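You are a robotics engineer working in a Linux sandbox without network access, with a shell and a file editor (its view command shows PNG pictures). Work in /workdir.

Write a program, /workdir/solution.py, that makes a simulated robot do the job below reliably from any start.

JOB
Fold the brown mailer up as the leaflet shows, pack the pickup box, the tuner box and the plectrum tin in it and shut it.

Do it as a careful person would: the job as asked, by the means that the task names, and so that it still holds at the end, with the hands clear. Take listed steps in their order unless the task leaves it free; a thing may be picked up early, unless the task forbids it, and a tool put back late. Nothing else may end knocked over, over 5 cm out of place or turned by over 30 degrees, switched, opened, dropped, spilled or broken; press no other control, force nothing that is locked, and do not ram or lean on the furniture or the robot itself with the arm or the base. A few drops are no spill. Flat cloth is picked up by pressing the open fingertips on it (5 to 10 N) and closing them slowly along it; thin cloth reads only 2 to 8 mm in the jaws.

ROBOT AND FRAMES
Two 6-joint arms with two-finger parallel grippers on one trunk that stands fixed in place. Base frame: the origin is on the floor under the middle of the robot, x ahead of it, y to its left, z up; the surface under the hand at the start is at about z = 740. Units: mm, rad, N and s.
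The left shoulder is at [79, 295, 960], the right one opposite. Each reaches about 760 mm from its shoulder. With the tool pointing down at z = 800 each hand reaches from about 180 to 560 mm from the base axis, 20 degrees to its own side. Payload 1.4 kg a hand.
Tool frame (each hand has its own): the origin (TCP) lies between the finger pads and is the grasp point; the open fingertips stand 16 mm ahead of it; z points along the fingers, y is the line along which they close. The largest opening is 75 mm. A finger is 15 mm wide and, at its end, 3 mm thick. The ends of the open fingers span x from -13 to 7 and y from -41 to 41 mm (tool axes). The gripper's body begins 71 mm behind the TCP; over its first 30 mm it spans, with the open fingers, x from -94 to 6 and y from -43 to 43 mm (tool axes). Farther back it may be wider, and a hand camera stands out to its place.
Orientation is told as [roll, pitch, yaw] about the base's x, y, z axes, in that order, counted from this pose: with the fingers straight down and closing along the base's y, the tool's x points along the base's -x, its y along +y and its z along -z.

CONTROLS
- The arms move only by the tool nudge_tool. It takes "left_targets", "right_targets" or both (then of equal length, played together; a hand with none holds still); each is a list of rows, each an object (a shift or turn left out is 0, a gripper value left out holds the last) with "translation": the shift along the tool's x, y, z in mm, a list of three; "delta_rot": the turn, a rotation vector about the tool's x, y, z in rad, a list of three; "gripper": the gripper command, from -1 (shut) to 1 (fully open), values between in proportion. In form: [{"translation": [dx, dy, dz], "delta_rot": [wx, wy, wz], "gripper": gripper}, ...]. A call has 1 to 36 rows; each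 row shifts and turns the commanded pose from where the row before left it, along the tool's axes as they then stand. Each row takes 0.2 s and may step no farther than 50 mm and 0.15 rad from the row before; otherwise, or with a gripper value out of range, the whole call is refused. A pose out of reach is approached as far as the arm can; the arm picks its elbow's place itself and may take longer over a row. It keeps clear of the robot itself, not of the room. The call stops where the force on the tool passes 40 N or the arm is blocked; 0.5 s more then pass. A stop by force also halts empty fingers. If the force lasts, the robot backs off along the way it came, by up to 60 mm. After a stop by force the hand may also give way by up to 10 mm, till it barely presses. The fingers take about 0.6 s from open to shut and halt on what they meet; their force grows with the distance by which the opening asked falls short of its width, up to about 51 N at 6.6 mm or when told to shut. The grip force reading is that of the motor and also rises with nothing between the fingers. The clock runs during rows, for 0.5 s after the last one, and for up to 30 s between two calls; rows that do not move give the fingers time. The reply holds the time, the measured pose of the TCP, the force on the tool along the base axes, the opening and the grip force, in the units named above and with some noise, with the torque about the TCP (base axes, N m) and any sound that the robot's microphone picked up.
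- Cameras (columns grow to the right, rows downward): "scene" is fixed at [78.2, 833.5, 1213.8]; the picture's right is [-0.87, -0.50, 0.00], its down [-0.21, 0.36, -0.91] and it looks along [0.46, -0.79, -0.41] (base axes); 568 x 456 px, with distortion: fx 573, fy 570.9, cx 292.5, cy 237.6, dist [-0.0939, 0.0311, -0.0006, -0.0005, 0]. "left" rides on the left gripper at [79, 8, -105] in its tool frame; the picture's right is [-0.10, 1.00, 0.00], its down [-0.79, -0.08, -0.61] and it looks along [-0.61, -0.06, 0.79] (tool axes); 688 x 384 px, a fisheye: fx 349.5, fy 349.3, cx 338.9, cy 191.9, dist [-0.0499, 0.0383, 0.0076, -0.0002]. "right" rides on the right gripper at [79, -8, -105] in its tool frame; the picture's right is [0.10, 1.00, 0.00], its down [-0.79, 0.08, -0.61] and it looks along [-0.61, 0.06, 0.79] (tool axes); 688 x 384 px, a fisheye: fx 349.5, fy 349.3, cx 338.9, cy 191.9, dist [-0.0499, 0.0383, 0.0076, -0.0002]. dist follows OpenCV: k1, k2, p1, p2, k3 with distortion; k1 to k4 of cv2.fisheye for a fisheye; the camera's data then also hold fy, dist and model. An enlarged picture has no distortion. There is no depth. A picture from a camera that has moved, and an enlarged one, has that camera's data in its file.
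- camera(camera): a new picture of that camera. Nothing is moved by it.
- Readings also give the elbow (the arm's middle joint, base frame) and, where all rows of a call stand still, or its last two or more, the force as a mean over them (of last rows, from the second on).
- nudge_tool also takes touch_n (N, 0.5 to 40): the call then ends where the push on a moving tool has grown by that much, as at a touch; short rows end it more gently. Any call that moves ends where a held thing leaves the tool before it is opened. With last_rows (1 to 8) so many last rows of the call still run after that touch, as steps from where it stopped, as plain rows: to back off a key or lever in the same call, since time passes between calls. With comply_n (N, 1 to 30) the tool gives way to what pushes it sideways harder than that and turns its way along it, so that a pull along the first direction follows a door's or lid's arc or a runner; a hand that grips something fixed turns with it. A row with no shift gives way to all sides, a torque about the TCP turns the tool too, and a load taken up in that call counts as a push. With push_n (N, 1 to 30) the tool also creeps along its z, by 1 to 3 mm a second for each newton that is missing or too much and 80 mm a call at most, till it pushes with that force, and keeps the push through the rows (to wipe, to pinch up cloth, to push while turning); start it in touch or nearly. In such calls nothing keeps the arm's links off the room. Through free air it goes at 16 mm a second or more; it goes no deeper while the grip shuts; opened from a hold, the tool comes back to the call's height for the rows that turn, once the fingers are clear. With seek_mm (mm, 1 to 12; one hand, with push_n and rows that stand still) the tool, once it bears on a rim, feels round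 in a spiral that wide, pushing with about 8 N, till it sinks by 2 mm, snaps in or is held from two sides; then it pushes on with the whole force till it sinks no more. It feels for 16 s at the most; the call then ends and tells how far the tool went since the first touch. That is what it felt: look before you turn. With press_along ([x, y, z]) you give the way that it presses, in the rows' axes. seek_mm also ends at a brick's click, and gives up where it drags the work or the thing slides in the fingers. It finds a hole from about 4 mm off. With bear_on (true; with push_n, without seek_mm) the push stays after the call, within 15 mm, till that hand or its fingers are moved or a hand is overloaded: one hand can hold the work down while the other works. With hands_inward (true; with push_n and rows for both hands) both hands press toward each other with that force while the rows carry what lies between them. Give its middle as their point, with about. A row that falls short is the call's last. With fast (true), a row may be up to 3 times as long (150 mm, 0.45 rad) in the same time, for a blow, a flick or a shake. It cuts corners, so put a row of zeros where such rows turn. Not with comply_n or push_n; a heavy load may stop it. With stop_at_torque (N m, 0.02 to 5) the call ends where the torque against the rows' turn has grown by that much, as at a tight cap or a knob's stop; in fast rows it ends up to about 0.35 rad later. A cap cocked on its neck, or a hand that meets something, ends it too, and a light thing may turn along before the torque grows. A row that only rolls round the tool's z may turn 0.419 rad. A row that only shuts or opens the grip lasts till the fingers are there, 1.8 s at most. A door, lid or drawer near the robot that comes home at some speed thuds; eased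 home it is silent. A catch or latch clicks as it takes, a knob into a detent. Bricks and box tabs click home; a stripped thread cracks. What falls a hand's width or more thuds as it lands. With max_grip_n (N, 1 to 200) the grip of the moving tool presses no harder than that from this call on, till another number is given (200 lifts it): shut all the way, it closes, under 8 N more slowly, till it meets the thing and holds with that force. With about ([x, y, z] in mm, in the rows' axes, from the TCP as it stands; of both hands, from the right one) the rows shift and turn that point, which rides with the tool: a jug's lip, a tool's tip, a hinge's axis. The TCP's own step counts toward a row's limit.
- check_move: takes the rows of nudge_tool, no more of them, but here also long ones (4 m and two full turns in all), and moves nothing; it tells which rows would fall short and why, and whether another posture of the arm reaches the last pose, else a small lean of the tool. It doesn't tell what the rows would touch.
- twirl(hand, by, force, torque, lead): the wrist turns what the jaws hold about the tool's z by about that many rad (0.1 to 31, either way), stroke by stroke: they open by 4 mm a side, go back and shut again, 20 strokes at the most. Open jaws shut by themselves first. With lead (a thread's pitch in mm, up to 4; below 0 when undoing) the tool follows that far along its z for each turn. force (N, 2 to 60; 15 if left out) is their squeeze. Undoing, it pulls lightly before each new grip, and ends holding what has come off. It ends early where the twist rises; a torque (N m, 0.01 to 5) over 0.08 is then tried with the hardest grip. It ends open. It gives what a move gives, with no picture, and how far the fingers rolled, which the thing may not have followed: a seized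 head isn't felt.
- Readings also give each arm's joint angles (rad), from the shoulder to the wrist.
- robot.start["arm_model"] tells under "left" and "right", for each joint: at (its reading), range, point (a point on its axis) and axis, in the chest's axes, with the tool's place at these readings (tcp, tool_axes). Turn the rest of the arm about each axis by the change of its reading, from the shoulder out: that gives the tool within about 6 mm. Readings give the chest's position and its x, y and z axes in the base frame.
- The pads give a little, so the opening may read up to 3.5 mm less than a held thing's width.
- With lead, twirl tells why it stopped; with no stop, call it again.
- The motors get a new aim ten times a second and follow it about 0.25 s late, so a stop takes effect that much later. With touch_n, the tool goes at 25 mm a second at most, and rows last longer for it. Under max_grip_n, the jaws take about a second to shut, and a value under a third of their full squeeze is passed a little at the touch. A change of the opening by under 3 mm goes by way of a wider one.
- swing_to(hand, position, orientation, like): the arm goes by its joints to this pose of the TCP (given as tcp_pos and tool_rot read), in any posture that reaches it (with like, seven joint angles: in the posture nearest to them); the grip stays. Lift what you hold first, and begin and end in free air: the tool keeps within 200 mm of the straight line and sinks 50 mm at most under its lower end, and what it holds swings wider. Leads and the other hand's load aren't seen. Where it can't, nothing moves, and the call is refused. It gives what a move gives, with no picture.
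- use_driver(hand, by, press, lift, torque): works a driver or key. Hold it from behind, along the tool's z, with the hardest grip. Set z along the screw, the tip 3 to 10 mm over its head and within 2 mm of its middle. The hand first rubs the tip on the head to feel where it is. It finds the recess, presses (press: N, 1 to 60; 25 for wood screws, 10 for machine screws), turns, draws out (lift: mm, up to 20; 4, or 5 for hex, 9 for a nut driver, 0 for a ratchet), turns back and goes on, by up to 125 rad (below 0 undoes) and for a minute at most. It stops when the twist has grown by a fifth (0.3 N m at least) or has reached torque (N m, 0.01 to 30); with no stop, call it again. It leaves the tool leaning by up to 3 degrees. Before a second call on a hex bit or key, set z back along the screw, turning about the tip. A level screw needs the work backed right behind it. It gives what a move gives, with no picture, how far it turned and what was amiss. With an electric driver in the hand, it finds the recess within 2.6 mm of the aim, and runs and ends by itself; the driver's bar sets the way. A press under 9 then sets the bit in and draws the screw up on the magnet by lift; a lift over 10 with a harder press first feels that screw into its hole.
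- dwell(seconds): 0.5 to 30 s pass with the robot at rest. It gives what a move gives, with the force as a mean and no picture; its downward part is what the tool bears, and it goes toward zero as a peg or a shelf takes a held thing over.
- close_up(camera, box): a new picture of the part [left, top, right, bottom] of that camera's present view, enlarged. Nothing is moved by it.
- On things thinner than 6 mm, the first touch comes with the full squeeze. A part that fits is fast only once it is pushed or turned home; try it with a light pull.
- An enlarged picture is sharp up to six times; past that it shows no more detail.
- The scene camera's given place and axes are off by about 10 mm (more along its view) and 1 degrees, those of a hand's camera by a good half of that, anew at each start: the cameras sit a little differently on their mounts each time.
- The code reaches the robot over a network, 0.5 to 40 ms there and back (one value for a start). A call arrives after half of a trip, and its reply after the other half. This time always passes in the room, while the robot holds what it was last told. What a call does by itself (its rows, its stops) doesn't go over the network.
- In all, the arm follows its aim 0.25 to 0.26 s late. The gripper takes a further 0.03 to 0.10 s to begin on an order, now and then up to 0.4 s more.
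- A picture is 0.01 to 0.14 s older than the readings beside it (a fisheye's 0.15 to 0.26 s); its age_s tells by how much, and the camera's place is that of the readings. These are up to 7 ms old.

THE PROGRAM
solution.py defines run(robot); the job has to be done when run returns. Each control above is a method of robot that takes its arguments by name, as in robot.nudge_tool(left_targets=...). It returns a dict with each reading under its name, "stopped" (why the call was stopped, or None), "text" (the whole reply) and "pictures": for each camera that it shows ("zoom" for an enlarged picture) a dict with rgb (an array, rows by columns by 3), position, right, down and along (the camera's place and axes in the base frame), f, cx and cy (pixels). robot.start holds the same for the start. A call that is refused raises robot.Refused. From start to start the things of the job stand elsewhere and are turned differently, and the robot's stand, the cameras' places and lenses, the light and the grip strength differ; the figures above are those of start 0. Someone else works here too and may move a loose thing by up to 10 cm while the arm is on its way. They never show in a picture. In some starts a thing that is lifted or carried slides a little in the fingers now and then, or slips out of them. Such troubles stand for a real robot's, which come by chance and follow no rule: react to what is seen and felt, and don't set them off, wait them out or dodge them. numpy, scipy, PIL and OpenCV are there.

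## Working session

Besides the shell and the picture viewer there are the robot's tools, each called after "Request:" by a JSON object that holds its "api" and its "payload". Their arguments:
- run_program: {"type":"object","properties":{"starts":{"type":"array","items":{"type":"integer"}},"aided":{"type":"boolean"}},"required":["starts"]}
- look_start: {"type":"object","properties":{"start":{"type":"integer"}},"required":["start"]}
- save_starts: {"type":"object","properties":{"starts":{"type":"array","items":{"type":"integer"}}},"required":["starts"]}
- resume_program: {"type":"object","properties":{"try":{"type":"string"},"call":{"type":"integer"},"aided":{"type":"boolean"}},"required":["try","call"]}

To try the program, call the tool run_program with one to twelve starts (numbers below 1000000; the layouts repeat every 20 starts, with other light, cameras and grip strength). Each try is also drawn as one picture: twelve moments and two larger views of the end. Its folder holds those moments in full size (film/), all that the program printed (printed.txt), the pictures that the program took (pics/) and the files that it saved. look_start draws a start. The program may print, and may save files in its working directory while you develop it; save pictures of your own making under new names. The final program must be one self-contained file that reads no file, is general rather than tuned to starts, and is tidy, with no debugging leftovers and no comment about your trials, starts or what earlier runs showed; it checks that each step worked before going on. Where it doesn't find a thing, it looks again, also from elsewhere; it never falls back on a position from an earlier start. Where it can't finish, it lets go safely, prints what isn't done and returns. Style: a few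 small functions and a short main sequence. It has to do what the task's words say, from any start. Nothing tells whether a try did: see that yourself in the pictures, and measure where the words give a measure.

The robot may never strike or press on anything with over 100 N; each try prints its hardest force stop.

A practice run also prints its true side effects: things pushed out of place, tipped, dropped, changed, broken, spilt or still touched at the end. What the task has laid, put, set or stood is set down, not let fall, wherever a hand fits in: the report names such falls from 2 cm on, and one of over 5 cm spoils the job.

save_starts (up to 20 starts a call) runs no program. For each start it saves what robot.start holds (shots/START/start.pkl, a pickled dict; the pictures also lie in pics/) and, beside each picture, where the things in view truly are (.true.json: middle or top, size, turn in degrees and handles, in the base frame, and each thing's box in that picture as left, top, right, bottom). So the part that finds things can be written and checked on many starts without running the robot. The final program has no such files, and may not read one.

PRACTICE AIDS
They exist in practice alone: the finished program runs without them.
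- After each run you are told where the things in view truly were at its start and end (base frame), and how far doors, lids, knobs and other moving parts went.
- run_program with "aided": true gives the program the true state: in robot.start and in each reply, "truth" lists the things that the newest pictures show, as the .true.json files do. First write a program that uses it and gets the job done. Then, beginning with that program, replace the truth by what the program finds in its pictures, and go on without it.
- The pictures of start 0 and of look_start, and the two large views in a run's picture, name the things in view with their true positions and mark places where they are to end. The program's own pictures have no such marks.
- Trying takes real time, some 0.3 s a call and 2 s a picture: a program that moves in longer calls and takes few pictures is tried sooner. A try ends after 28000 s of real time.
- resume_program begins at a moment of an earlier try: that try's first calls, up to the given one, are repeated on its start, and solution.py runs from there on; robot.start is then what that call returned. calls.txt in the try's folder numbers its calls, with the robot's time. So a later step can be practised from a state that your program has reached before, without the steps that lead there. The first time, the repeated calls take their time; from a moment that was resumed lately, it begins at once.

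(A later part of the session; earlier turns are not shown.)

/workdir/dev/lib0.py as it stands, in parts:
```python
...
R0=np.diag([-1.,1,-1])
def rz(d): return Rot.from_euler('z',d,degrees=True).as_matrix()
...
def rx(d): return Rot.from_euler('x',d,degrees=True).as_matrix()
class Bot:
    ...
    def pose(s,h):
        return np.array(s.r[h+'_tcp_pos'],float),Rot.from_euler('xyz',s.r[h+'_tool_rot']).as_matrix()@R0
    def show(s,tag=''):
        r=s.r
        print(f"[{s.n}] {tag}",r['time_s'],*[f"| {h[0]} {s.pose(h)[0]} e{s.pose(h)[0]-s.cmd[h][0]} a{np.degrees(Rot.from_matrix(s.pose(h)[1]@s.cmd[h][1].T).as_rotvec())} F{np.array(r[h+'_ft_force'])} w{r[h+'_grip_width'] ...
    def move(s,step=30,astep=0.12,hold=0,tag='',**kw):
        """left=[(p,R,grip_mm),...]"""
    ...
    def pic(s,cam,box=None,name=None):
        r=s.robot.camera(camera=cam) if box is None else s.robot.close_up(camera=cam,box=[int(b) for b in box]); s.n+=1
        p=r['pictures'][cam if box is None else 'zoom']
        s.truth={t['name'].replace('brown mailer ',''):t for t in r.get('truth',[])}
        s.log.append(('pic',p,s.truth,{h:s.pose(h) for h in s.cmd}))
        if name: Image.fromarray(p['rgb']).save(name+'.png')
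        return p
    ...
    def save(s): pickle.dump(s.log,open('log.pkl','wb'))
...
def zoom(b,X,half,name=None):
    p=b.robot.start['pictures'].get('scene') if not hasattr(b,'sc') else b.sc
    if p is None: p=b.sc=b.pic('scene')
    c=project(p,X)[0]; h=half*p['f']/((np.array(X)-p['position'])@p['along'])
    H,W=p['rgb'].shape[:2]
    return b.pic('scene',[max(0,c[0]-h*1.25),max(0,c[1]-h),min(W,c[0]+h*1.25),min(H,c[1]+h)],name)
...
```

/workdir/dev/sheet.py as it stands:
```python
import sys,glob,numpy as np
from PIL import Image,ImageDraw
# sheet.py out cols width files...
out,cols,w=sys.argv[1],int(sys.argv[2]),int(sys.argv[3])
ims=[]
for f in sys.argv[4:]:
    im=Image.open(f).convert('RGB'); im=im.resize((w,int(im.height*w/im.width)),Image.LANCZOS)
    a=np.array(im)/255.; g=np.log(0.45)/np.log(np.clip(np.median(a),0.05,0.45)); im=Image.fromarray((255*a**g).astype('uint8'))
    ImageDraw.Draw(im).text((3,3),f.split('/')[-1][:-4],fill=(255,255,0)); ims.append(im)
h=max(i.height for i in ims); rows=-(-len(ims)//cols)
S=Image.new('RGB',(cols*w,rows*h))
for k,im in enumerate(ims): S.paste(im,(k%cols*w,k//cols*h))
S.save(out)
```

View /tmp/g.png

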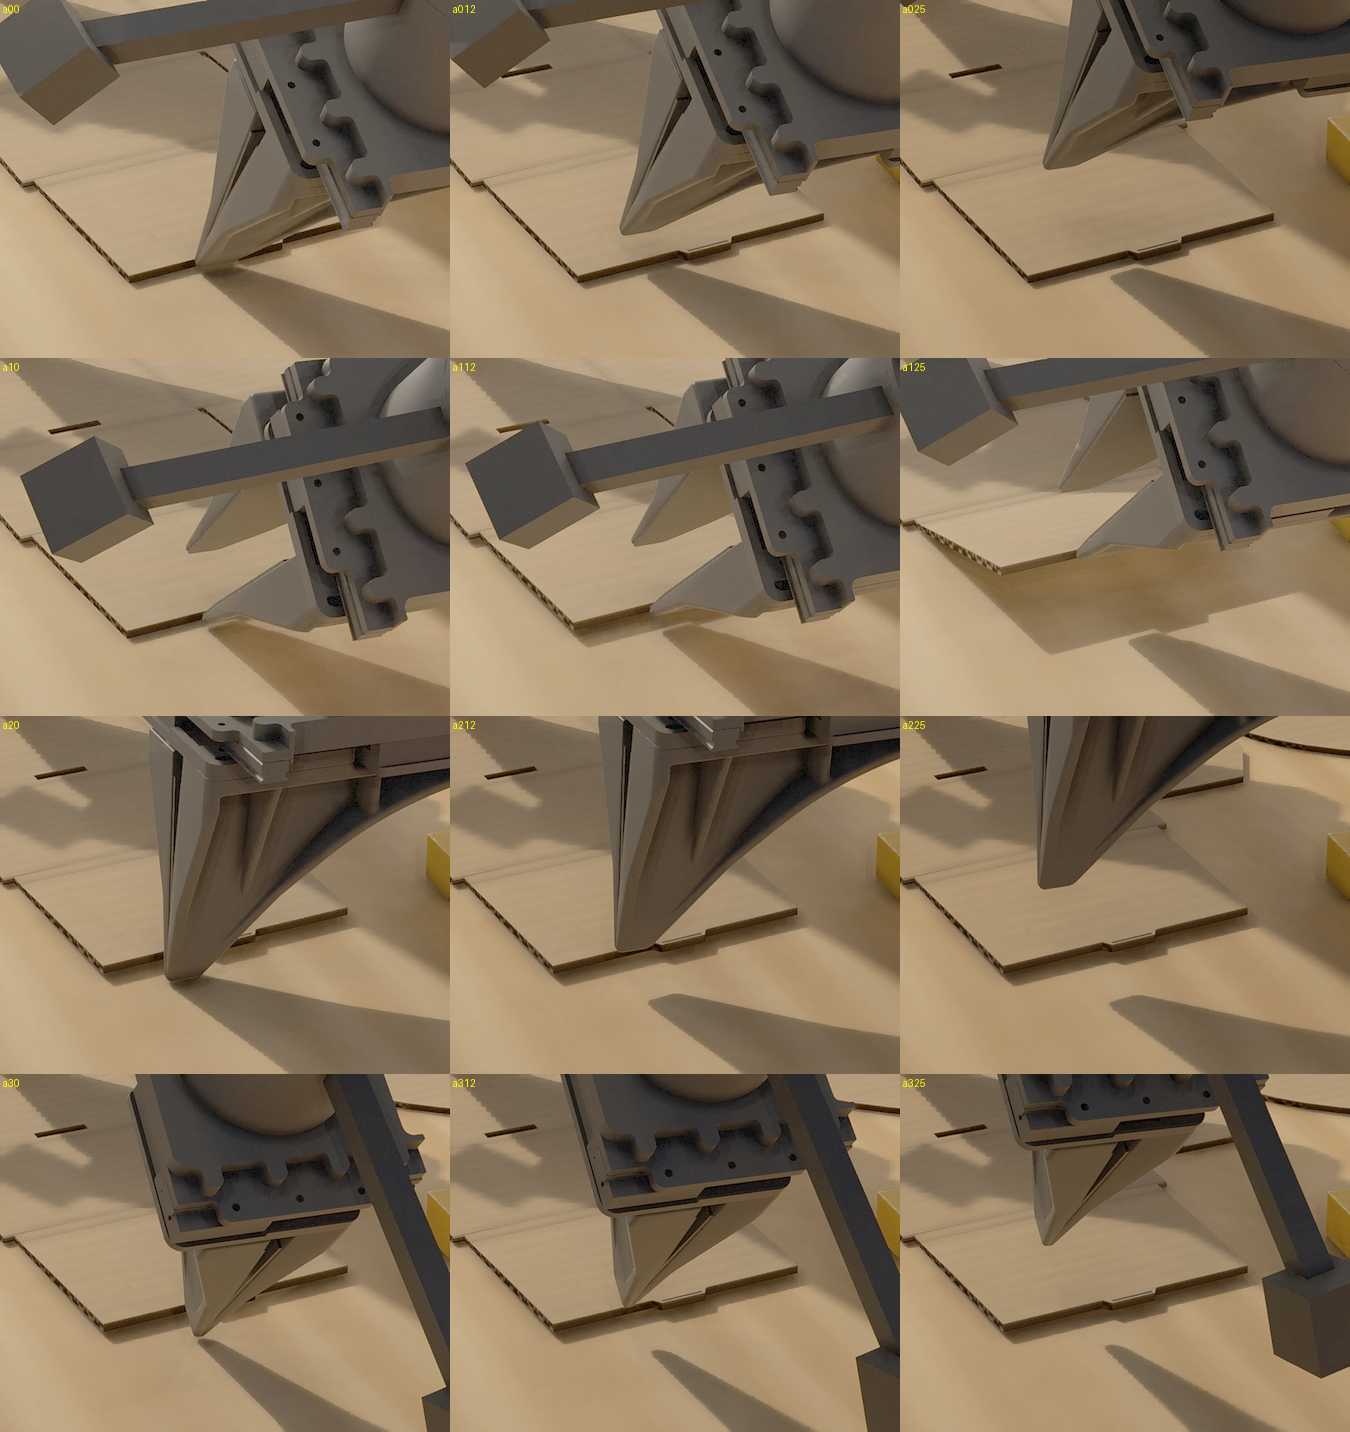

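```bash
cd /workdir; cat >> dev/lib0.py <<'EOF'
_LOG=open('log.txt','w')
def print(*a,**k):
    import builtins; builtins.print(*a,**k,file=_LOG,flush=True)
def tr(b):
    T={t['name'].replace('brown mailer ',''):t for t in b.r.get('truth',[])}
    return ' '.join(f"{''.join(w[0] for w in k.split())}={t['now']:.1f}" for k,t in T.items() if 'now' in t and abs(t['now'])>0.5)+''.join(f" @{t['centre'][0]:.0f},{t['centre'][1]:.0f},{t['centre'][2]:.0f},{t['yaw']+90:.0f},{t['tilt']}" for k,t in T.items() if k=='brown mailer')
def _show(s,tag=''):
    r=s.r; f=lambda a:','.join(f'{x:.0f}' for x in a)
    print(f"[{s.n}]{tag}",*[f"{h[0]}:e{f(s.pose(h)[0]-s.cmd[h][0])} F{f(r[h+'_ft_force'])} w{r[h+'_grip_width']:.0f}" for h in s.last],r['stopped'] or '', *[l for l in r['text'].split('\n') if 'sound' in l or 'heard' in l],tr(s))
Bot.show=_show
EOF
cat > dev/e2.py <<'EOF'
def run(robot):
    b=Bot(robot)
    m=[t for t in robot.start['truth'] if t['name']=='brown mailer'][0]
    B=rz(m['yaw']+90); c=np.array(m['centre'][:2]+[740.])
    def W(u,v,w,R,g=None,off=(0,0,16)): # tip pose
        R=B@R; return (c+B@[u,v,w]-R@off,R,g)
    RL=rx(-20)@rz(-20)@R0
    b.move(left=[W(0,60,60,RL,0),W(0,60,-25,RL)],hold=1)
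    RR,g,off=rx(45)@R0,20,(0,-10,16)
    def go(*P,**k): b.move(right=[W(-25,v,w,RR,g,off) for v,w in P],**{'step':6,'hold':1,**k})
    go((-245,40),(-245,0),step=30); go((-245,-12))
    w0=-12+b.pose('right')[0][2]-b.cmd['right'][0][2]
    zoom(b,c+B@[0,-130,50],110,'a0')
    go((-216,w0-2))
    for a in [10,20,30,40]:
        t=np.radians(a); go((-158-58*np.cos(t),w0+4+68*np.sin(t)),tag=f'lift{a}')
    zoom(b,c+B@[0,-130,50],110,'a1')
    go((-235,w0+50),(-245,w0+20),tag='rel')
    zoom(b,c+B@[0,-130,50],110,'a2')
    go((-245,w0-1),(-210,w0-1),(-200,w0+5),tag='under')
    zoom(b,c+B@[0,-130,50],110,'a3')
    go((-175,w0+4),(-145,w0+4),tag='under')
    zoom(b,c+B@[0,-130,50],110,'a4')
    for k,a in enumerate([30,50,70,90,110,130]):
        t=np.radians(a); go(*[(-88-52*np.cos(t),w0+52*np.sin(t)) for t in np.radians(np.arange(10,a+1,20))],tag=f'fold{a}',step=10)
        zoom(b,c+B@[0,-130,50],110,f'b{k}')
        go(*[(-88-52*np.cos(t),w0+2+52*np.sin(t)) for t in np.radians(np.arange(a,9,-20))],tag=f'back',step=10)
        b.r=robot.dwell(seconds=5); b.n+=1; b.show('wait')
    b.save()
EOF
cat dev/lib0.py dev/e2.py > solution.py
cat > dev/last.sh <<'EOF'
#!/bin/bash
# last.sh cols width glob [n-th last]
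cd /workdir; d=$(ls -d runs/*|sort -V|tail -${4:-1}|head -1); echo $d; cat $d/log.txt 2>/dev/null| cut -c1-200|tail -${TAIL:-200}; python3 dev/sheet.py /tmp/g.png $1 $2 $(ls -v $d/$3)
EOF
chmod +x dev/last.sh
```

```text
(no output)
```

Request:
{"api": "run_program", "payload": {"starts": [4], "aided": true}}

```text
start 4: the program ran to its end; ended at 86 s after 40 calls; force stops 0; side effects: parts mailer is still touched; parts mailer right inner is still touched; picture: runs/008_start4/film.png
truly, at the start (base frame, mm): brown mailer middle [350.0, 23.0, 741.0], turned -88.0 degrees; pickup box middle [485.0, 279.0, 749.0], turned 94.0 degrees; brown mailer inside top [354.0, 23.0, 743.0], turned -88.0 degrees; tuner box middle [460.0, -209.0, 748.0], turned -97.0 degrees; plectrum tin middle [578.0, -170.0, 748.0], turned 2.0 degrees; brown mailer right inner wall middle [355.0, -173.0, 741.0], turned to -0.0 degrees (shut 90.0, open 0.0); brown mailer right wall top middle [354.0, -137.0, 741.0], turned to -0.0 degrees (shut 90.0, open 0.0); brown mailer right outer wall middle [353.0, -99.0, 741.0], turned to -0.0 degrees (shut 90.0, open 0.0); red plug middle [383.0, -325.0, 747.0], turned -90.0 degrees; brown mailer right front ear middle [269.0, -87.0, 741.0], turned to -0.0 degrees (shut 90.0, open 0.0); brown mailer right back ear middle [437.0, -82.0, 741.0], turned to 0.0 degrees (shut 90.0, open 0.0); brown mailer left front ear middle [263.0, 128.0, 741.0], turned to -0.0 degrees (shut 90.0, open 0.0); red patch lead middle [284.0, -355.0, 743.0]; brown mailer front wall middle [265.0, 21.0, 741.0], turned to 0.0 degrees (shut 90.0, open 0.0); red plug middle [383.0, -385.0, 747.0], turned -90.0 degrees; brown mailer left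 outer wall middle [346.0, 146.0, 741.0], turned to -0.0 degrees (shut 90.0, open 0.0)
truly, at the end (base frame, mm): brown mailer middle [350.0, 23.0, 741.0], turned -88.0 degrees; pickup box middle [485.0, 279.0, 749.0], turned 94.0 degrees; brown mailer inside top [354.0, 23.0, 743.0], turned -88.0 degrees; tuner box middle [460.0, -209.0, 748.0], turned -97.0 degrees; plectrum tin middle [578.0, -170.0, 748.0], turned 2.0 degrees; brown mailer right wall top middle [355.0, -112.0, 796.0], turned to -6.6 degrees (shut 90.0, open 0.0); brown mailer right inner wall middle [356.0, -141.0, 818.0], turned to -6.1 degrees (shut 90.0, open 0.0); brown mailer right outer wall middle [354.0, -88.0, 768.0], turned to 49.8 degrees (shut 90.0, open 0.0); brown mailer left outer wall middle [346.0, 145.0, 742.0], turned to 0.0 degrees (shut 90.0, open 0.0); brown mailer right front ear middle [270.0, -88.0, 742.0], turned to 0.0 degrees (shut 90.0, open 0.0); brown mailer left back ear middle [431.0, 133.0, 742.0], turned to 0.0 degrees (shut 90.0, open 0.0); brown mailer left front ear middle [263.0, 128.0, 742.0], turned to 0.0 degrees (shut 90.0, open 0.0); brown mailer left wall top middle [345.0, 183.0, 742.0], turned to -0.0 degrees (shut 90.0, open 0.0); brown mailer back wall middle [436.0, 26.0, 741.0], turned to 0.0 degrees (shut 90.0, open 0.0); brown mailer front wall middle [265.0, 20.0, 742.0], turned to 0.0 degrees (shut 90.0, open 0.0); brown mailer right back ear middle [438.0, -82.0, 742.0], turned to 0.0 degrees (shut 90.0, open 0.0)
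truly, parts that move: brown mailer right inner wall turns from 90 (shut) to 0 (open) degrees: -0 at the start, -54.4 to 18.4 on the way, -6.1 at the end; brown mailer right wall top turns from 90 (shut) to 0 (open) degrees: -0 at the start, -33.9 to 15.6 on the way, -6.6 at the end; brown mailer right outer wall turns from 90 (shut) to 0 (open) degrees: -0 at the start, -0 to 117.5 on the way, 49.8 at the end; brown mailer right front ear turns from 90 (shut) to 0 (open) degrees: -0 at the start, -0 to -0 on the way, 0 at the end; brown mailer right back ear turns from 90 (shut) to 0 (open) degrees: 0 at the start, 0 to 0 on the way, 0 at the end; brown mailer left front ear turns from 90 (shut) to 0 (open) degrees: -0 at the start, -0 to -0 on the way, 0 at the end; brown mailer front wall turns from 90 (shut) to 0 (open) degrees: 0 at the start, 0 to 0 on the way, 0 at the end; brown mailer left outer wall turns from 90 (shut) to 0 (open) degrees: -0 at the start, -0 to 0.1 on the way, 0 at the end
```

```bash
/workdir/dev/last.sh 4 380 '[ab]*.png'
```

```text
runs/008_start4
[1] l:e3,-2,27 F-3,6,18 w0   @350,23,741,2,0
[2] r:e1,-2,1 F-0,-0,-0 w20   @350,23,741,2,0
[3] r:e-0,-1,6 F-2,-1,5 w20   @350,23,741,2,0
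[5] r:e7,-12,3 F1,-8,4 w20   @350,23,741,2,0
[6]lift10 r:e6,-12,-6 F1,-4,-1 w20  riw=1.4 rwt=1.5 row=1.7 @350,23,741,2,0
[7]lift20 r:e6,-13,-6 F1,-5,-0 w20  riw=5.5 rwt=5.6 row=2.0 @350,23,741,2,0
[8]lift30 r:e6,-13,-6 F1,-5,1 w20  riw=11.1 rwt=11.1 row=1.1 @350,23,741,2,0
[9]lift40 r:e6,-12,-5 F0,-5,2 w20  riw=18.4 rwt=15.6 @350,23,741,2,0
[11]rel r:e-0,-2,-1 F-0,0,1 w20  riw=3.8 rwt=0.9 @350,23,741,2,0
[13]under r:e1,-5,-3 F1,-0,0 w20  riw=7.6 rwt=5.0 row=2.7 @350,23,741,2,0
[15]under r:e1,-9,-2 F1,-4,1 w20  rwt=11.4 riw=13.5 row=10.3 @350,23,741,2,0
[17]fold30 r:e2,-14,-9 F0,-6,0 w20  rwt=12.6 riw=12.7 row=17.9 @350,23,741,2,0
[19]back r:e2,-10,-3 F-1,-3,2 w20  rwt=15.0 riw=16.6 row=11.0 @350,23,741,2,0
[20]wait r:e2,-10,-3 F-1,-5,2 w20  rwt=15.0 riw=16.6 row=11.0 @350,23,741,2,0
[21]fold50 r:e3,-18,-8 F-2,-8,2 w20  rwt=7.2 riw=6.3 row=30.2 @350,23,741,2,0
[23]back r:e2,-10,-2 F-1,-4,2 w20  rwt=14.8 riw=15.9 row=11.6 @350,23,741,2,0
[24]wait r:e2,-10,-2 F-1,-4,3 w20  rwt=14.8 riw=15.9 row=11.6 @350,23,741,2,0
[25]fold70 r:e3,-17,0 F-2,-10,8 w20  rwt=-3.0 riw=-4.4 row=50.1 @350,23,741,2,0
[27]back r:e2,-9,2 F-0,-7,3 w20  rwt=14.3 riw=11.4 row=15.2 @350,23,741,2,0
[28]wait r:e2,-9,2 F-0,-6,4 w20  rwt=14.3 riw=11.5 row=15.2 @350,23,741,2,0
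[29]fold90 r:e2,-3,4 F-0,-2,2 w20  rwt=-19.0 riw=-37.1 row=85.8 @350,23,741,2,0
[31]back r:e2,-4,14 F-1,-9,8 w21  rwt=-2.1 riw=-12.3 row=39.1 @350,23,741,2,0
[32]wait r:e2,-4,14 F-2,-8,8 w21  rwt=-2.1 riw=-12.1 row=38.9 @350,23,741,2,0
[33]fold110 r:e1,-2,6 F-1,-3,3 w20  rwt=-18.7 riw=-54.4 row=101.3 @350,23,741,2,0
[35]back r:e2,-5,14 F-1,-8,8 w21  rwt=-0.9 riw=-12.8 row=39.0 @350,23,741,2,0
[36]wait r:e2,-5,14 F-1,-7,8 w21  rwt=-0.9 riw=-12.7 row=38.9 @350,23,741,2,0
[37]fold130 r:e2,-2,11 F0,-3,4 w21  rwt=-33.9 riw=-42.0 row=117.5 @350,23,741,2,0
[39]back r:e1,3,23 F-5,-10,12 w21  rwt=-6.6 riw=-6.1 row=49.9 @350,23,741,2,0
[40]wait r:e1,2,23 F-3,-8,11 w21  rwt=-6.6 riw=-6.1 row=49.8 @350,23,741,2,0
```

View /tmp/g.png

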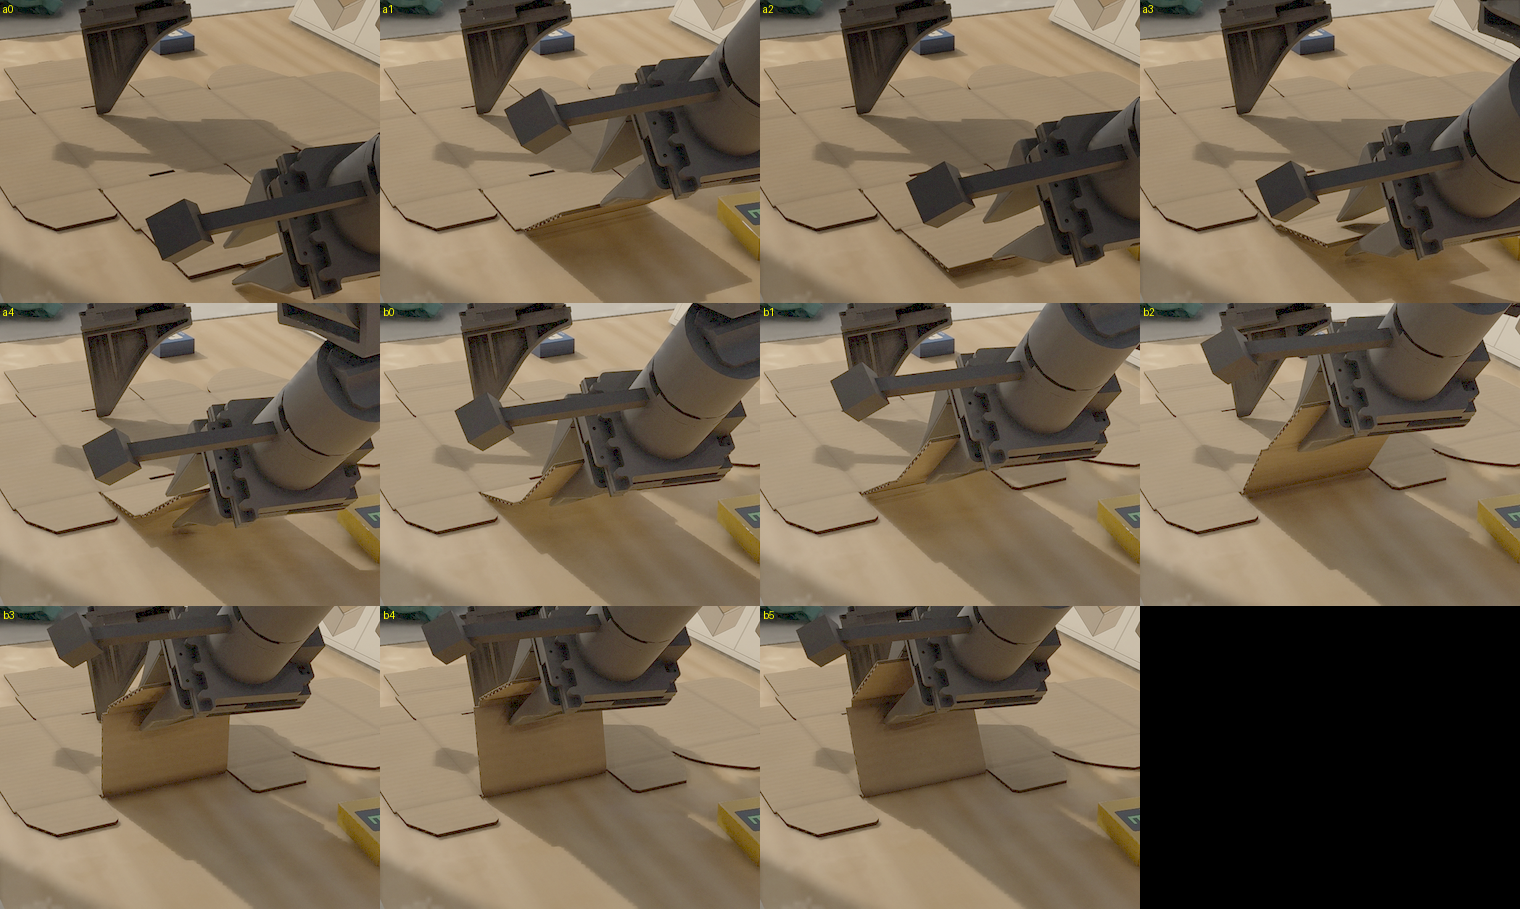

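```bash
cd /workdir; cat >> dev/lib0.py <<'EOF'
def resume(b,run,call):
    L=pickle.load(open(f'/workdir/runs/{run}/log.pkl','rb'))
    t=b.r['time_s']
    for l in L:
        if l[0]=='move' and l[1]['time_s']<=t+1e-6: b.cmd=dict(l[2])
    b.n=call
EOF
cat > dev/e3.py <<'EOF'
def run(robot):
    b=Bot(robot); resume(b,'008_start4',17)
    B=rz(2); c=np.array([350,23,740.]); w0=-6
    def W(u,v,w,R,g=None,off=(0,0,16)): # tip pose
        R=B@R; return (c+B@[u,v,w]-R@off,R,g)
    RR,g,off=rx(45)@R0,20,(0,-10,16)
    def go(*P,**k): b.move(right=[W(-10,v,w,RR,g,off) for v,w in P],**{'step':10,'hold':1,**k})
    def wait(t): b.r=robot.dwell(seconds=t); b.n+=1; b.show(f'wait{t}')
    zoom(b,c+B@[0,-130,50],110,'a0')
    b.move(left=[W(0,70,-25,rx(-20)@rz(-20)@R0)])
    go((-170,40),(-250,60),tag='free'); wait(5)
    RR,g,off=rx(60)@R0,0,(0,0,16)
    go((-260,40),(-240,8),(-170,8),(-150,10),tag='under')
    for k,a in enumerate([30,45,60,75,90,105,120,135,150]):
        go(*[(-88-58*np.cos(t),w0+58*np.sin(t)) for t in np.radians(np.arange(15,a+1,15))],tag=f'fold{a}',step=15)
        if k%2==0: zoom(b,c+B@[0,-130,50],110,f'b{k}')
        go(*[(-88-58*np.cos(t),w0+58*np.sin(t)) for t in np.radians(np.arange(a-15,max(14,a-76),-15))],(-150,10),tag=f'back',step=15)
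        if k%2==0: wait(10)
    wait(30); wait(30)
    zoom(b,c+B@[0,-130,50],110,f'c')
    b.save()
EOF
cat dev/lib0.py dev/e3.py > solution.py
```

```text
(no output)
```

Request:
{"api": "resume_program", "payload": {"try": "008_start4", "call": 17, "aided": true}}

```text
start 4: the program ran to its end; ended at 204 s after 37 calls; force stops 0; side effects: none; picture: runs/009_start4/film.png
truly, at the start (base frame, mm): brown mailer middle [350.0, 23.0, 741.0], turned -88.0 degrees; pickup box middle [485.0, 279.0, 749.0], turned 94.0 degrees; brown mailer inside top [354.0, 23.0, 743.0], turned -88.0 degrees; tuner box middle [460.0, -209.0, 748.0], turned -97.0 degrees; plectrum tin middle [578.0, -170.0, 748.0], turned 2.0 degrees; brown mailer right inner wall middle [355.0, -173.0, 741.0], turned to -0.0 degrees (shut 90.0, open 0.0); brown mailer right wall top middle [354.0, -137.0, 741.0], turned to -0.0 degrees (shut 90.0, open 0.0); brown mailer right outer wall middle [353.0, -99.0, 741.0], turned to -0.0 degrees (shut 90.0, open 0.0); red plug middle [383.0, -325.0, 747.0], turned -90.0 degrees; brown mailer right front ear middle [269.0, -87.0, 741.0], turned to -0.0 degrees (shut 90.0, open 0.0); brown mailer right back ear middle [437.0, -82.0, 741.0], turned to 0.0 degrees (shut 90.0, open 0.0); brown mailer left front ear middle [263.0, 128.0, 741.0], turned to -0.0 degrees (shut 90.0, open 0.0); red patch lead middle [284.0, -355.0, 743.0]; brown mailer front wall middle [265.0, 21.0, 741.0], turned to 0.0 degrees (shut 90.0, open 0.0); red plug middle [383.0, -385.0, 747.0], turned -90.0 degrees; brown mailer left outer wall middle [346.0, 146.0, 741.0], turned to -0.0 degrees (shut 90.0, open 0.0)
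truly, at the end (base frame, mm): brown mailer middle [350.0, 22.0, 741.0], turned -88.0 degrees; pickup box middle [485.0, 279.0, 749.0], turned 94.0 degrees; brown mailer inside top [354.0, 23.0, 743.0], turned -88.0 degrees; tuner box middle [460.0, -209.0, 748.0], turned -97.0 degrees; plectrum tin middle [578.0, -170.0, 748.0], turned 2.0 degrees; brown mailer right wall top middle [355.0, -137.0, 749.0], turned to 3.2 degrees (shut 90.0, open 0.0); brown mailer right inner wall middle [356.0, -172.0, 757.0], turned to 4.6 degrees (shut 90.0, open 0.0); brown mailer right outer wall middle [354.0, -100.0, 745.0], turned to 5.8 degrees (shut 90.0, open 0.0); brown mailer left outer wall middle [346.0, 145.0, 742.0], turned to 0.0 degrees (shut 90.0, open 0.0); brown mailer left back ear middle [431.0, 133.0, 742.0], turned to 0.0 degrees (shut 90.0, open 0.0); brown mailer left front ear middle [263.0, 127.0, 742.0], turned to 0.0 degrees (shut 90.0, open 0.0); brown mailer left wall top middle [345.0, 182.0, 742.0], turned to -0.0 degrees (shut 90.0, open 0.0); brown mailer right front ear middle [269.0, -88.0, 742.0], turned to -0.0 degrees (shut 90.0, open 0.0); brown mailer back wall middle [436.0, 25.0, 742.0], turned to 0.0 degrees (shut 90.0, open 0.0); brown mailer front wall middle [265.0, 20.0, 742.0], turned to 0.0 degrees (shut 90.0, open 0.0); brown mailer right back ear middle [437.0, -83.0, 742.0], turned to -0.0 degrees (shut 90.0, open 0.0)
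truly, parts that move: brown mailer right inner wall turns from 90 (shut) to 0 (open) degrees: -0 at the start, -0 to 17.8 on the way, 4.6 at the end; brown mailer right wall top turns from 90 (shut) to 0 (open) degrees: -0 at the start, -0 to 15.8 on the way, 3.2 at the end; brown mailer right outer wall turns from 90 (shut) to 0 (open) degrees: -0 at the start, -0 to 18.6 on the way, 5.8 at the end; brown mailer right front ear turns from 90 (shut) to 0 (open) degrees: -0 at the start, -0 to -0 on the way, -0 at the end; brown mailer right back ear turns from 90 (shut) to 0 (open) degrees: 0 at the start, 0 to 0 on the way, -0 at the end; brown mailer left front ear turns from 90 (shut) to 0 (open) degrees: -0 at the start, -0 to -0 on the way, 0 at the end; brown mailer front wall turns from 90 (shut) to 0 (open) degrees: 0 at the start, 0 to 0 on the way, 0 at the end; brown mailer left outer wall turns from 90 (shut) to 0 (open) degrees: -0 at the start, -0 to 0.1 on the way, 0 at the end
```

```bash
/workdir/dev/last.sh 4 380 '[abc]*.png'
```

```text
runs/009_start4
[20] l:e4,-11,26 F1,3,15 w0  rwt=12.6 riw=11.8 row=18.6 @350,23,741,2,0
[21]free r:e0,0,1 F-0,0,-0 w20  riw=4.6 rwt=3.2 row=5.8 @350,23,741,2,0
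[22]wait5 r:e0,0,1 F-1,0,-0 w20  riw=4.6 rwt=3.2 row=5.8 @350,23,741,2,0
[23]under r:e10,-96,22 F-1,-0,0 w0 stopped in row 11 (right hand): the arm was blocked (forearm on something outside); the commanded pose is now the measured one riw=4.6 rwt=3.2 row=5.8 @350,22,741,2,
['the right forearm leant on something, up to 27 N', 'stops so far: 1', 'stopped in row 11 (right hand): the arm was blocked (forearm on something outside); the commanded pose is now the measured one'
[24]fold30 r:e12,-80,-0 F-1,0,-0 w0 stopped in row 4 (right hand): the arm was blocked; the commanded pose is now the measured one riw=4.6 rwt=3.2 row=5.8 @350,22,741,2,0
['the right forearm leant on something, up to 11 N', 'stops so far: 2', 'stopped in row 4 (right hand): the arm was blocked; the commanded pose is now the measured one']
[26]back r:e1,0,0 F-1,-0,0 w0  rwt=3.2 riw=4.6 row=5.8 @350,22,741,2,0
[27]wait10 r:e1,0,0 F-1,-0,0 w0  rwt=3.2 riw=4.6 row=5.8 @350,22,741,2,0
[28]fold45 r:e0,-1,-1 F2,-2,-2 w0  rwt=3.2 row=5.8 riw=4.6 @350,22,741,2,0
[29]back r:e0,1,2 F-1,0,0 w0  rwt=3.2 riw=4.6 row=5.8 @350,22,741,2,0
[30]fold60 r:e0,-0,-1 F2,-1,-2 w0  rwt=3.2 row=5.8 riw=4.6 @350,22,741,2,0
[32]back r:e-2,1,1 F-1,0,0 w0  rwt=3.2 riw=4.6 row=5.8 @350,22,741,2,0
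[33]wait10 r:e-2,1,1 F1,1,1 w0  rwt=3.2 riw=4.6 row=5.8 @350,22,741,2,0
[34]fold75 r:e-1,-1,-1 F1,-0,-0 w0  row=5.8 rwt=3.2 riw=4.6 @350,22,741,2,0
[35]back r:e-0,0,1 F-1,1,-0 w0  rwt=3.2 riw=4.6 row=5.8 @350,22,741,2,0
[36]fold90 r:e-1,0,-2 F0,0,-1 w0  row=5.8 rwt=3.2 riw=4.6 @350,22,741,2,0
[38]back r:e-0,1,0 F-0,0,0 w0  rwt=3.2 riw=4.6 row=5.8 @350,22,741,2,0
[39]wait10 r:e0,1,0 F-1,0,0 w0  rwt=3.2 riw=4.6 row=5.8 @350,22,741,2,0
[40]fold105 r:e1,1,1 F-0,-0,-0 w0  row=5.8 rwt=3.2 riw=4.6 @350,22,741,2,0
[41]back r:e-1,1,1 F-0,0,1 w0  rwt=3.2 riw=4.6 row=5.8 @350,22,741,2,0
[42]fold120 r:e2,1,3 F1,-1,1 w0  row=5.8 rwt=3.2 riw=4.6 @350,22,741,2,0
[44]back r:e-1,2,0 F-1,0,0 w0  rwt=3.2 riw=4.6 row=5.8 @350,22,741,2,0
[45]wait10 r:e-1,2,0 F-1,0,0 w0  rwt=3.2 riw=4.6 row=5.8 @350,22,741,2,0
[46]fold135 r:e0,0,2 F0,-0,-0 w0  row=5.8 rwt=3.2 riw=4.6 @350,22,741,2,0
[47]back r:e-0,2,2 F-2,1,1 w0  rwt=3.2 riw=4.6 row=5.8 @350,22,741,2,0
[48]fold150 r:e-1,1,2 F-1,-1,1 w0  row=5.8 rwt=3.2 @350,22,741,2,0
[50]back r:e-0,0,1 F-2,2,2 w0  rwt=3.2 riw=4.6 row=5.8 @350,22,741,2,0
[51]wait10 r:e0,0,1 F-1,0,0 w0  rwt=3.2 riw=4.6 row=5.8 @350,22,741,2,0
[52]wait30 r:e1,0,1 F0,1,1 w0  rwt=3.2 riw=4.6 row=5.8 @350,22,741,2,0
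[53]wait30 r:e1,-0,0 F0,-0,1 w0  rwt=3.2 riw=4.6 row=5.8 @350,22,741,2,0
```

View /tmp/g.png

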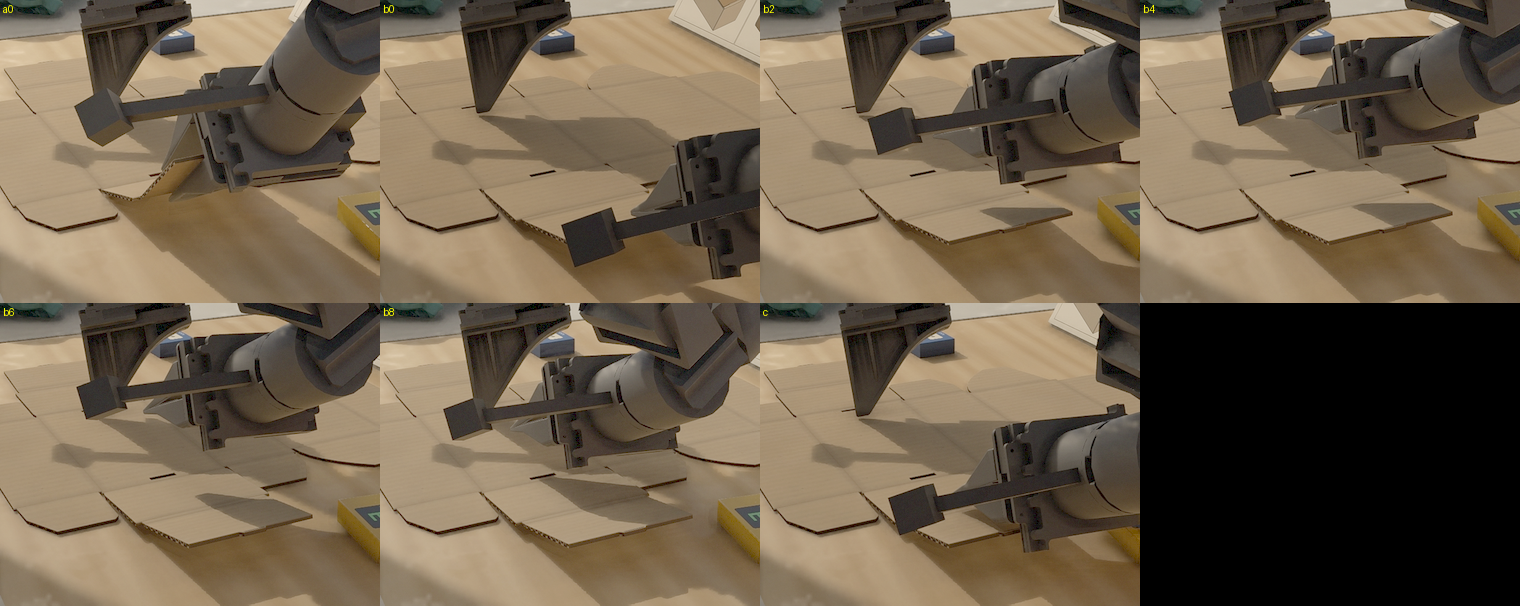

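```bash
cd /workdir; sed -i 's/rx(60)@R0,0/rx(45)@R0,0/; s/go((-260,40),(-240,8),(-170,8),(-150,10),tag=.under.)/go((-250,40),(-240,0),(-170,2),(-150,5),tag="under")/; s/,(-150,10),tag=f.back./,(-170,40) if a>70 else (-150,0),tag="back"/' dev/e3.py; cat dev/lib0.py dev/e3.py > solution.py
```

```text
(no output)
```

Request:
{"api": "resume_program", "payload": {"try": "008_start4", "call": 17, "aided": true}}

```text
start 4: the program ran to its end; ended at 208 s after 37 calls; force stops 0; side effects: parts mailer is still touched; picture: runs/010_start4/film.png
truly, at the start (base frame, mm): brown mailer middle [350.0, 23.0, 741.0], turned -88.0 degrees; pickup box middle [485.0, 279.0, 749.0], turned 94.0 degrees; brown mailer inside top [354.0, 23.0, 743.0], turned -88.0 degrees; tuner box middle [460.0, -209.0, 748.0], turned -97.0 degrees; plectrum tin middle [578.0, -170.0, 748.0], turned 2.0 degrees; brown mailer right inner wall middle [355.0, -173.0, 741.0], turned to -0.0 degrees (shut 90.0, open 0.0); brown mailer right wall top middle [354.0, -137.0, 741.0], turned to -0.0 degrees (shut 90.0, open 0.0); brown mailer right outer wall middle [353.0, -99.0, 741.0], turned to -0.0 degrees (shut 90.0, open 0.0); red plug middle [383.0, -325.0, 747.0], turned -90.0 degrees; brown mailer right front ear middle [269.0, -87.0, 741.0], turned to -0.0 degrees (shut 90.0, open 0.0); brown mailer right back ear middle [437.0, -82.0, 741.0], turned to 0.0 degrees (shut 90.0, open 0.0); brown mailer left front ear middle [263.0, 128.0, 741.0], turned to -0.0 degrees (shut 90.0, open 0.0); red patch lead middle [284.0, -355.0, 743.0]; brown mailer front wall middle [265.0, 21.0, 741.0], turned to 0.0 degrees (shut 90.0, open 0.0); red plug middle [383.0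, -385.0, 747.0], turned -90.0 degrees; brown mailer left outer wall middle [346.0, 146.0, 741.0], turned to -0.0 degrees (shut 90.0, open 0.0)
truly, at the end (base frame, mm): brown mailer middle [351.0, 21.0, 741.0], turned -88.0 degrees; pickup box middle [485.0, 279.0, 749.0], turned 94.0 degrees; brown mailer inside top [355.0, 21.0, 743.0], turned -88.0 degrees; tuner box middle [460.0, -209.0, 748.0], turned -97.0 degrees; plectrum tin middle [578.0, -170.0, 748.0], turned 2.0 degrees; brown mailer left outer wall middle [347.0, 144.0, 742.0], turned to 0.0 degrees (shut 90.0, open 0.0); brown mailer right wall top middle [354.0, -87.0, 810.0], turned to 9.1 degrees (shut 90.0, open 0.0); brown mailer right outer wall middle [354.0, -77.0, 774.0], turned to 73.2 degrees (shut 90.0, open 0.0); brown mailer right inner wall middle [354.0, -88.0, 847.0], turned to 7.7 degrees (shut 90.0, open 0.0); brown mailer left back ear middle [431.0, 131.0, 742.0], turned to 0.0 degrees (shut 90.0, open 0.0); brown mailer left front ear middle [263.0, 126.0, 742.0], turned to 0.0 degrees (shut 90.0, open 0.0); brown mailer left wall top middle [346.0, 181.0, 742.0], turned to -0.0 degrees (shut 90.0, open 0.0); brown mailer back wall middle [436.0, 24.0, 741.0], turned to 0.0 degrees (shut 90.0, open 0.0); brown mailer front wall middle [265.0, 19.0, 741.0], turned to 0.0 degrees (shut 90.0, open 0.0); brown mailer right front ear middle [270.0, -89.0, 742.0], turned to 0.0 degrees (shut 90.0, open 0.0); brown mailer right back ear middle [438.0, -84.0, 742.0], turned to -0.0 degrees (shut 90.0, open 0.0)
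truly, parts that move: brown mailer right inner wall turns from 90 (shut) to 0 (open) degrees: -0 at the start, -0 to 19 on the way, 7.7 at the end; brown mailer right wall top turns from 90 (shut) to 0 (open) degrees: -0 at the start, -0 to 21.8 on the way, 9.1 at the end; brown mailer right outer wall turns from 90 (shut) to 0 (open) degrees: -0 at the start, -0 to 140.6 on the way, 73.2 at the end; brown mailer right front ear turns from 90 (shut) to 0 (open) degrees: -0 at the start, -0 to -0 on the way, 0 at the end; brown mailer right back ear turns from 90 (shut) to 0 (open) degrees: 0 at the start, 0 to 0 on the way, -0 at the end; brown mailer left front ear turns from 90 (shut) to 0 (open) degrees: -0 at the start, -0 to -0 on the way, 0 at the end; brown mailer front wall turns from 90 (shut) to 0 (open) degrees: 0 at the start, 0 to 0 on the way, 0 at the end; brown mailer left outer wall turns from 90 (shut) to 0 (open) degrees: -0 at the start, -0 to -0 on the way, 0 at the end
```

```bash
/workdir/dev/last.sh 4 380 '[abc]*.png'
```

```text
runs/010_start4
[20] l:e4,-11,26 F1,3,15 w0  rwt=12.6 riw=11.8 row=18.6 @350,23,741,2,0
[21]free r:e0,0,1 F-0,0,-0 w20  riw=4.6 rwt=3.2 row=5.5 @350,23,741,2,0
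[22]wait5 r:e0,0,1 F-1,-0,1 w20  riw=4.6 rwt=3.2 row=5.5 @350,23,741,2,0
[23]under r:e0,-5,-1 F-1,-4,0 w0  rwt=16.2 riw=16.6 row=20.9 @350,23,741,2,0
[24]fold30 r:e0,-1,-1 F1,-1,0 w0  rwt=16.8 riw=14.2 row=32.2 @350,23,741,2,0
[26]back r:e0,-1,4 F-1,-1,2 w0  rwt=21.2 riw=19.0 row=18.9 @350,23,741,2,0
[27]wait10 r:e0,-1,4 F0,-3,2 w0  rwt=21.2 riw=19.0 row=18.8 @350,23,741,2,0
[28]fold45 r:e1,-4,-3 F1,-1,-1 w0  rwt=12.7 riw=9.7 row=41.4 @350,23,741,2,0
[29]back r:e-0,-2,4 F-1,-3,2 w0  rwt=21.3 riw=18.5 row=18.9 @350,23,741,2,0
[30]fold60 r:e0,-5,-3 F0,-2,-0 w0  rwt=8.0 riw=6.9 row=53.0 @350,23,741,2,0
[32]back r:e-1,-1,4 F-1,-2,2 w0  rwt=21.8 riw=19.0 row=19.4 @350,22,741,2,0
[33]wait10 r:e-1,-1,4 F-1,-1,2 w0  rwt=21.8 riw=19.0 row=19.4 @350,22,741,2,0
[34]fold75 r:e-1,-4,-5 F-0,-1,-1 w0  rwt=8.0 row=66.5 riw=6.9 @350,22,741,2,0
[35]back r:e-1,2,-1 F0,1,-0 w0  riw=8.3 rwt=9.7 row=31.9 @350,22,741,2,0
[36]fold90 r:e-1,-5,-4 F0,-2,0 w0  rwt=9.1 row=81.5 riw=7.8 @350,22,741,2,0
[38]back r:e-2,1,-1 F2,-1,-3 w0  riw=7.9 rwt=9.3 row=35.7 @350,22,741,2,0
[39]wait10 r:e-2,1,-2 F0,-0,-0 w0  riw=7.9 rwt=9.3 row=35.7 @350,22,741,2,0
[40]fold105 r:e0,-3,-1 F-0,-1,1 w0  rwt=7.3 row=99.1 riw=6.3 @350,22,741,2,0
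[41]back r:e-2,1,-1 F-1,0,0 w0  riw=7.8 rwt=9.2 row=44.0 @350,22,741,2,0
[42]fold120 r:e-1,-3,1 F-1,-1,0 w0  rwt=9.2 row=114.5 riw=7.8 @350,22,741,2,0
[44]back r:e-0,0,1 F-1,0,0 w0  rwt=9.2 riw=7.8 row=56.2 @350,22,741,2,0
[45]wait10 r:e-0,-0,1 F-0,-0,1 w0  rwt=9.2 riw=7.8 row=56.2 @350,22,741,2,0
[46]fold135 r:e-2,-2,2 F-2,-1,1 w0  row=130.4 rwt=9.2 riw=7.8 @350,22,741,2,0
[47]back r:e1,0,2 F-1,0,1 w0  rwt=9.2 riw=7.8 row=64.5 @350,22,741,2,0
[48]fold150 r:e-2,-3,9 F-2,-5,4 w0  row=140.6 rwt=9.2 riw=7.8 @350,22,741,2,0
[50]back r:e0,1,1 F0,1,0 w0  rwt=9.2 row=73.2 riw=7.8 @350,22,741,2,0
[51]wait10 r:e0,1,1 F-0,0,-1 w0  rwt=9.2 row=73.2 riw=7.7 @350,22,741,2,0
[52]wait30 r:e0,0,1 F-2,0,0 w0  rwt=9.2 row=73.2 riw=7.7 @351,21,741,2,0
[53]wait30 r:e1,0,1 F0,-0,0 w0  rwt=9.1 row=73.2 riw=7.7 @351,21,741,2,0
```

View /tmp/g.png

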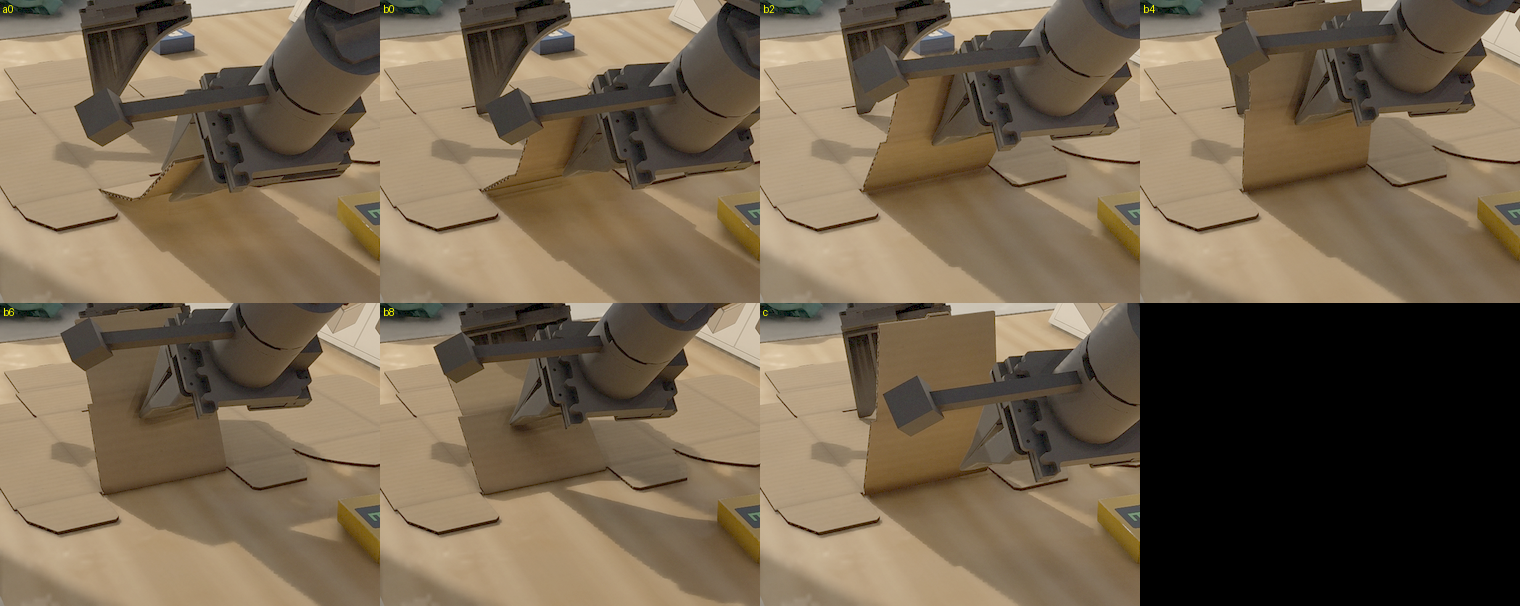

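```bash
cd /workdir; cat > dev/e3.py <<'EOF'
def run(robot):
    b=Bot(robot); resume(b,'010_start4',52)
    B=rz(2); c=np.array([351,21,740.]); w0=-5
    def W(u,v,w,R,g=None,off=(0,0,16)): # tip pose
        R=B@R; return (c+B@[u,v,w]-R@off,R,g)
    RR,g,off=rx(45)@R0,0,(0,0,16)
    def go(*P,**k): b.move(right=[W(-10,v,w,RR,g,off) for v,w in P],**{'step':15,'hold':1,**k})
    def wait(t): b.r=robot.dwell(seconds=t); b.n+=1; b.show(f'wait{t}')
    def arc(a0,a1,r=58): return [(-88-r*np.cos(t),w0+r*np.sin(t)) for t in np.radians(np.linspace(a0,a1,int(abs(a1-a0)/15)+2))]
    zoom(b,c+B@[0,-100,50],130,'a0')
    b.move(left=[W(0,70,20,rx(-20)@rz(-20)@R0),W(0,82,20,rx(-35)@rz(-20)@R0),W(0,82,-25,rx(-35)@rz(-20)@R0)])
    for k in range(2):
        go(*arc(60,150),tag='fold'); go(*arc(150,45),tag='back')
    go(*arc(60,150),tag='fold'); wait(30); go(*arc(150,45),tag='back')
    go(*arc(60,150),tag='fold'); RR=rx(30)@R0; go(*arc(150,175),tag='fold');go(*arc(175,190),tag='fold'); zoom(b,c+B@[0,-100,50],130,'a1')
    go(*arc(190,150)); RR=rx(45)@R0; go(*arc(150,60),tag='back')
    zoom(b,c+B@[0,-100,50],130,'a2')
    go((-170,100)); RR=R0; go((-170,170),(-50,170),(-50,110),tag='over')
    for a in [70,50,30,10]:
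        RR=R0
        go(*arc(110,a,110),tag=f'rev{a}'); go(*arc(a,110,110),tag='rel')
    zoom(b,c+B@[0,-100,50],130,f'c')
    b.save()
EOF
cat dev/lib0.py dev/e3.py > solution.py
```

```text
(no output)
```

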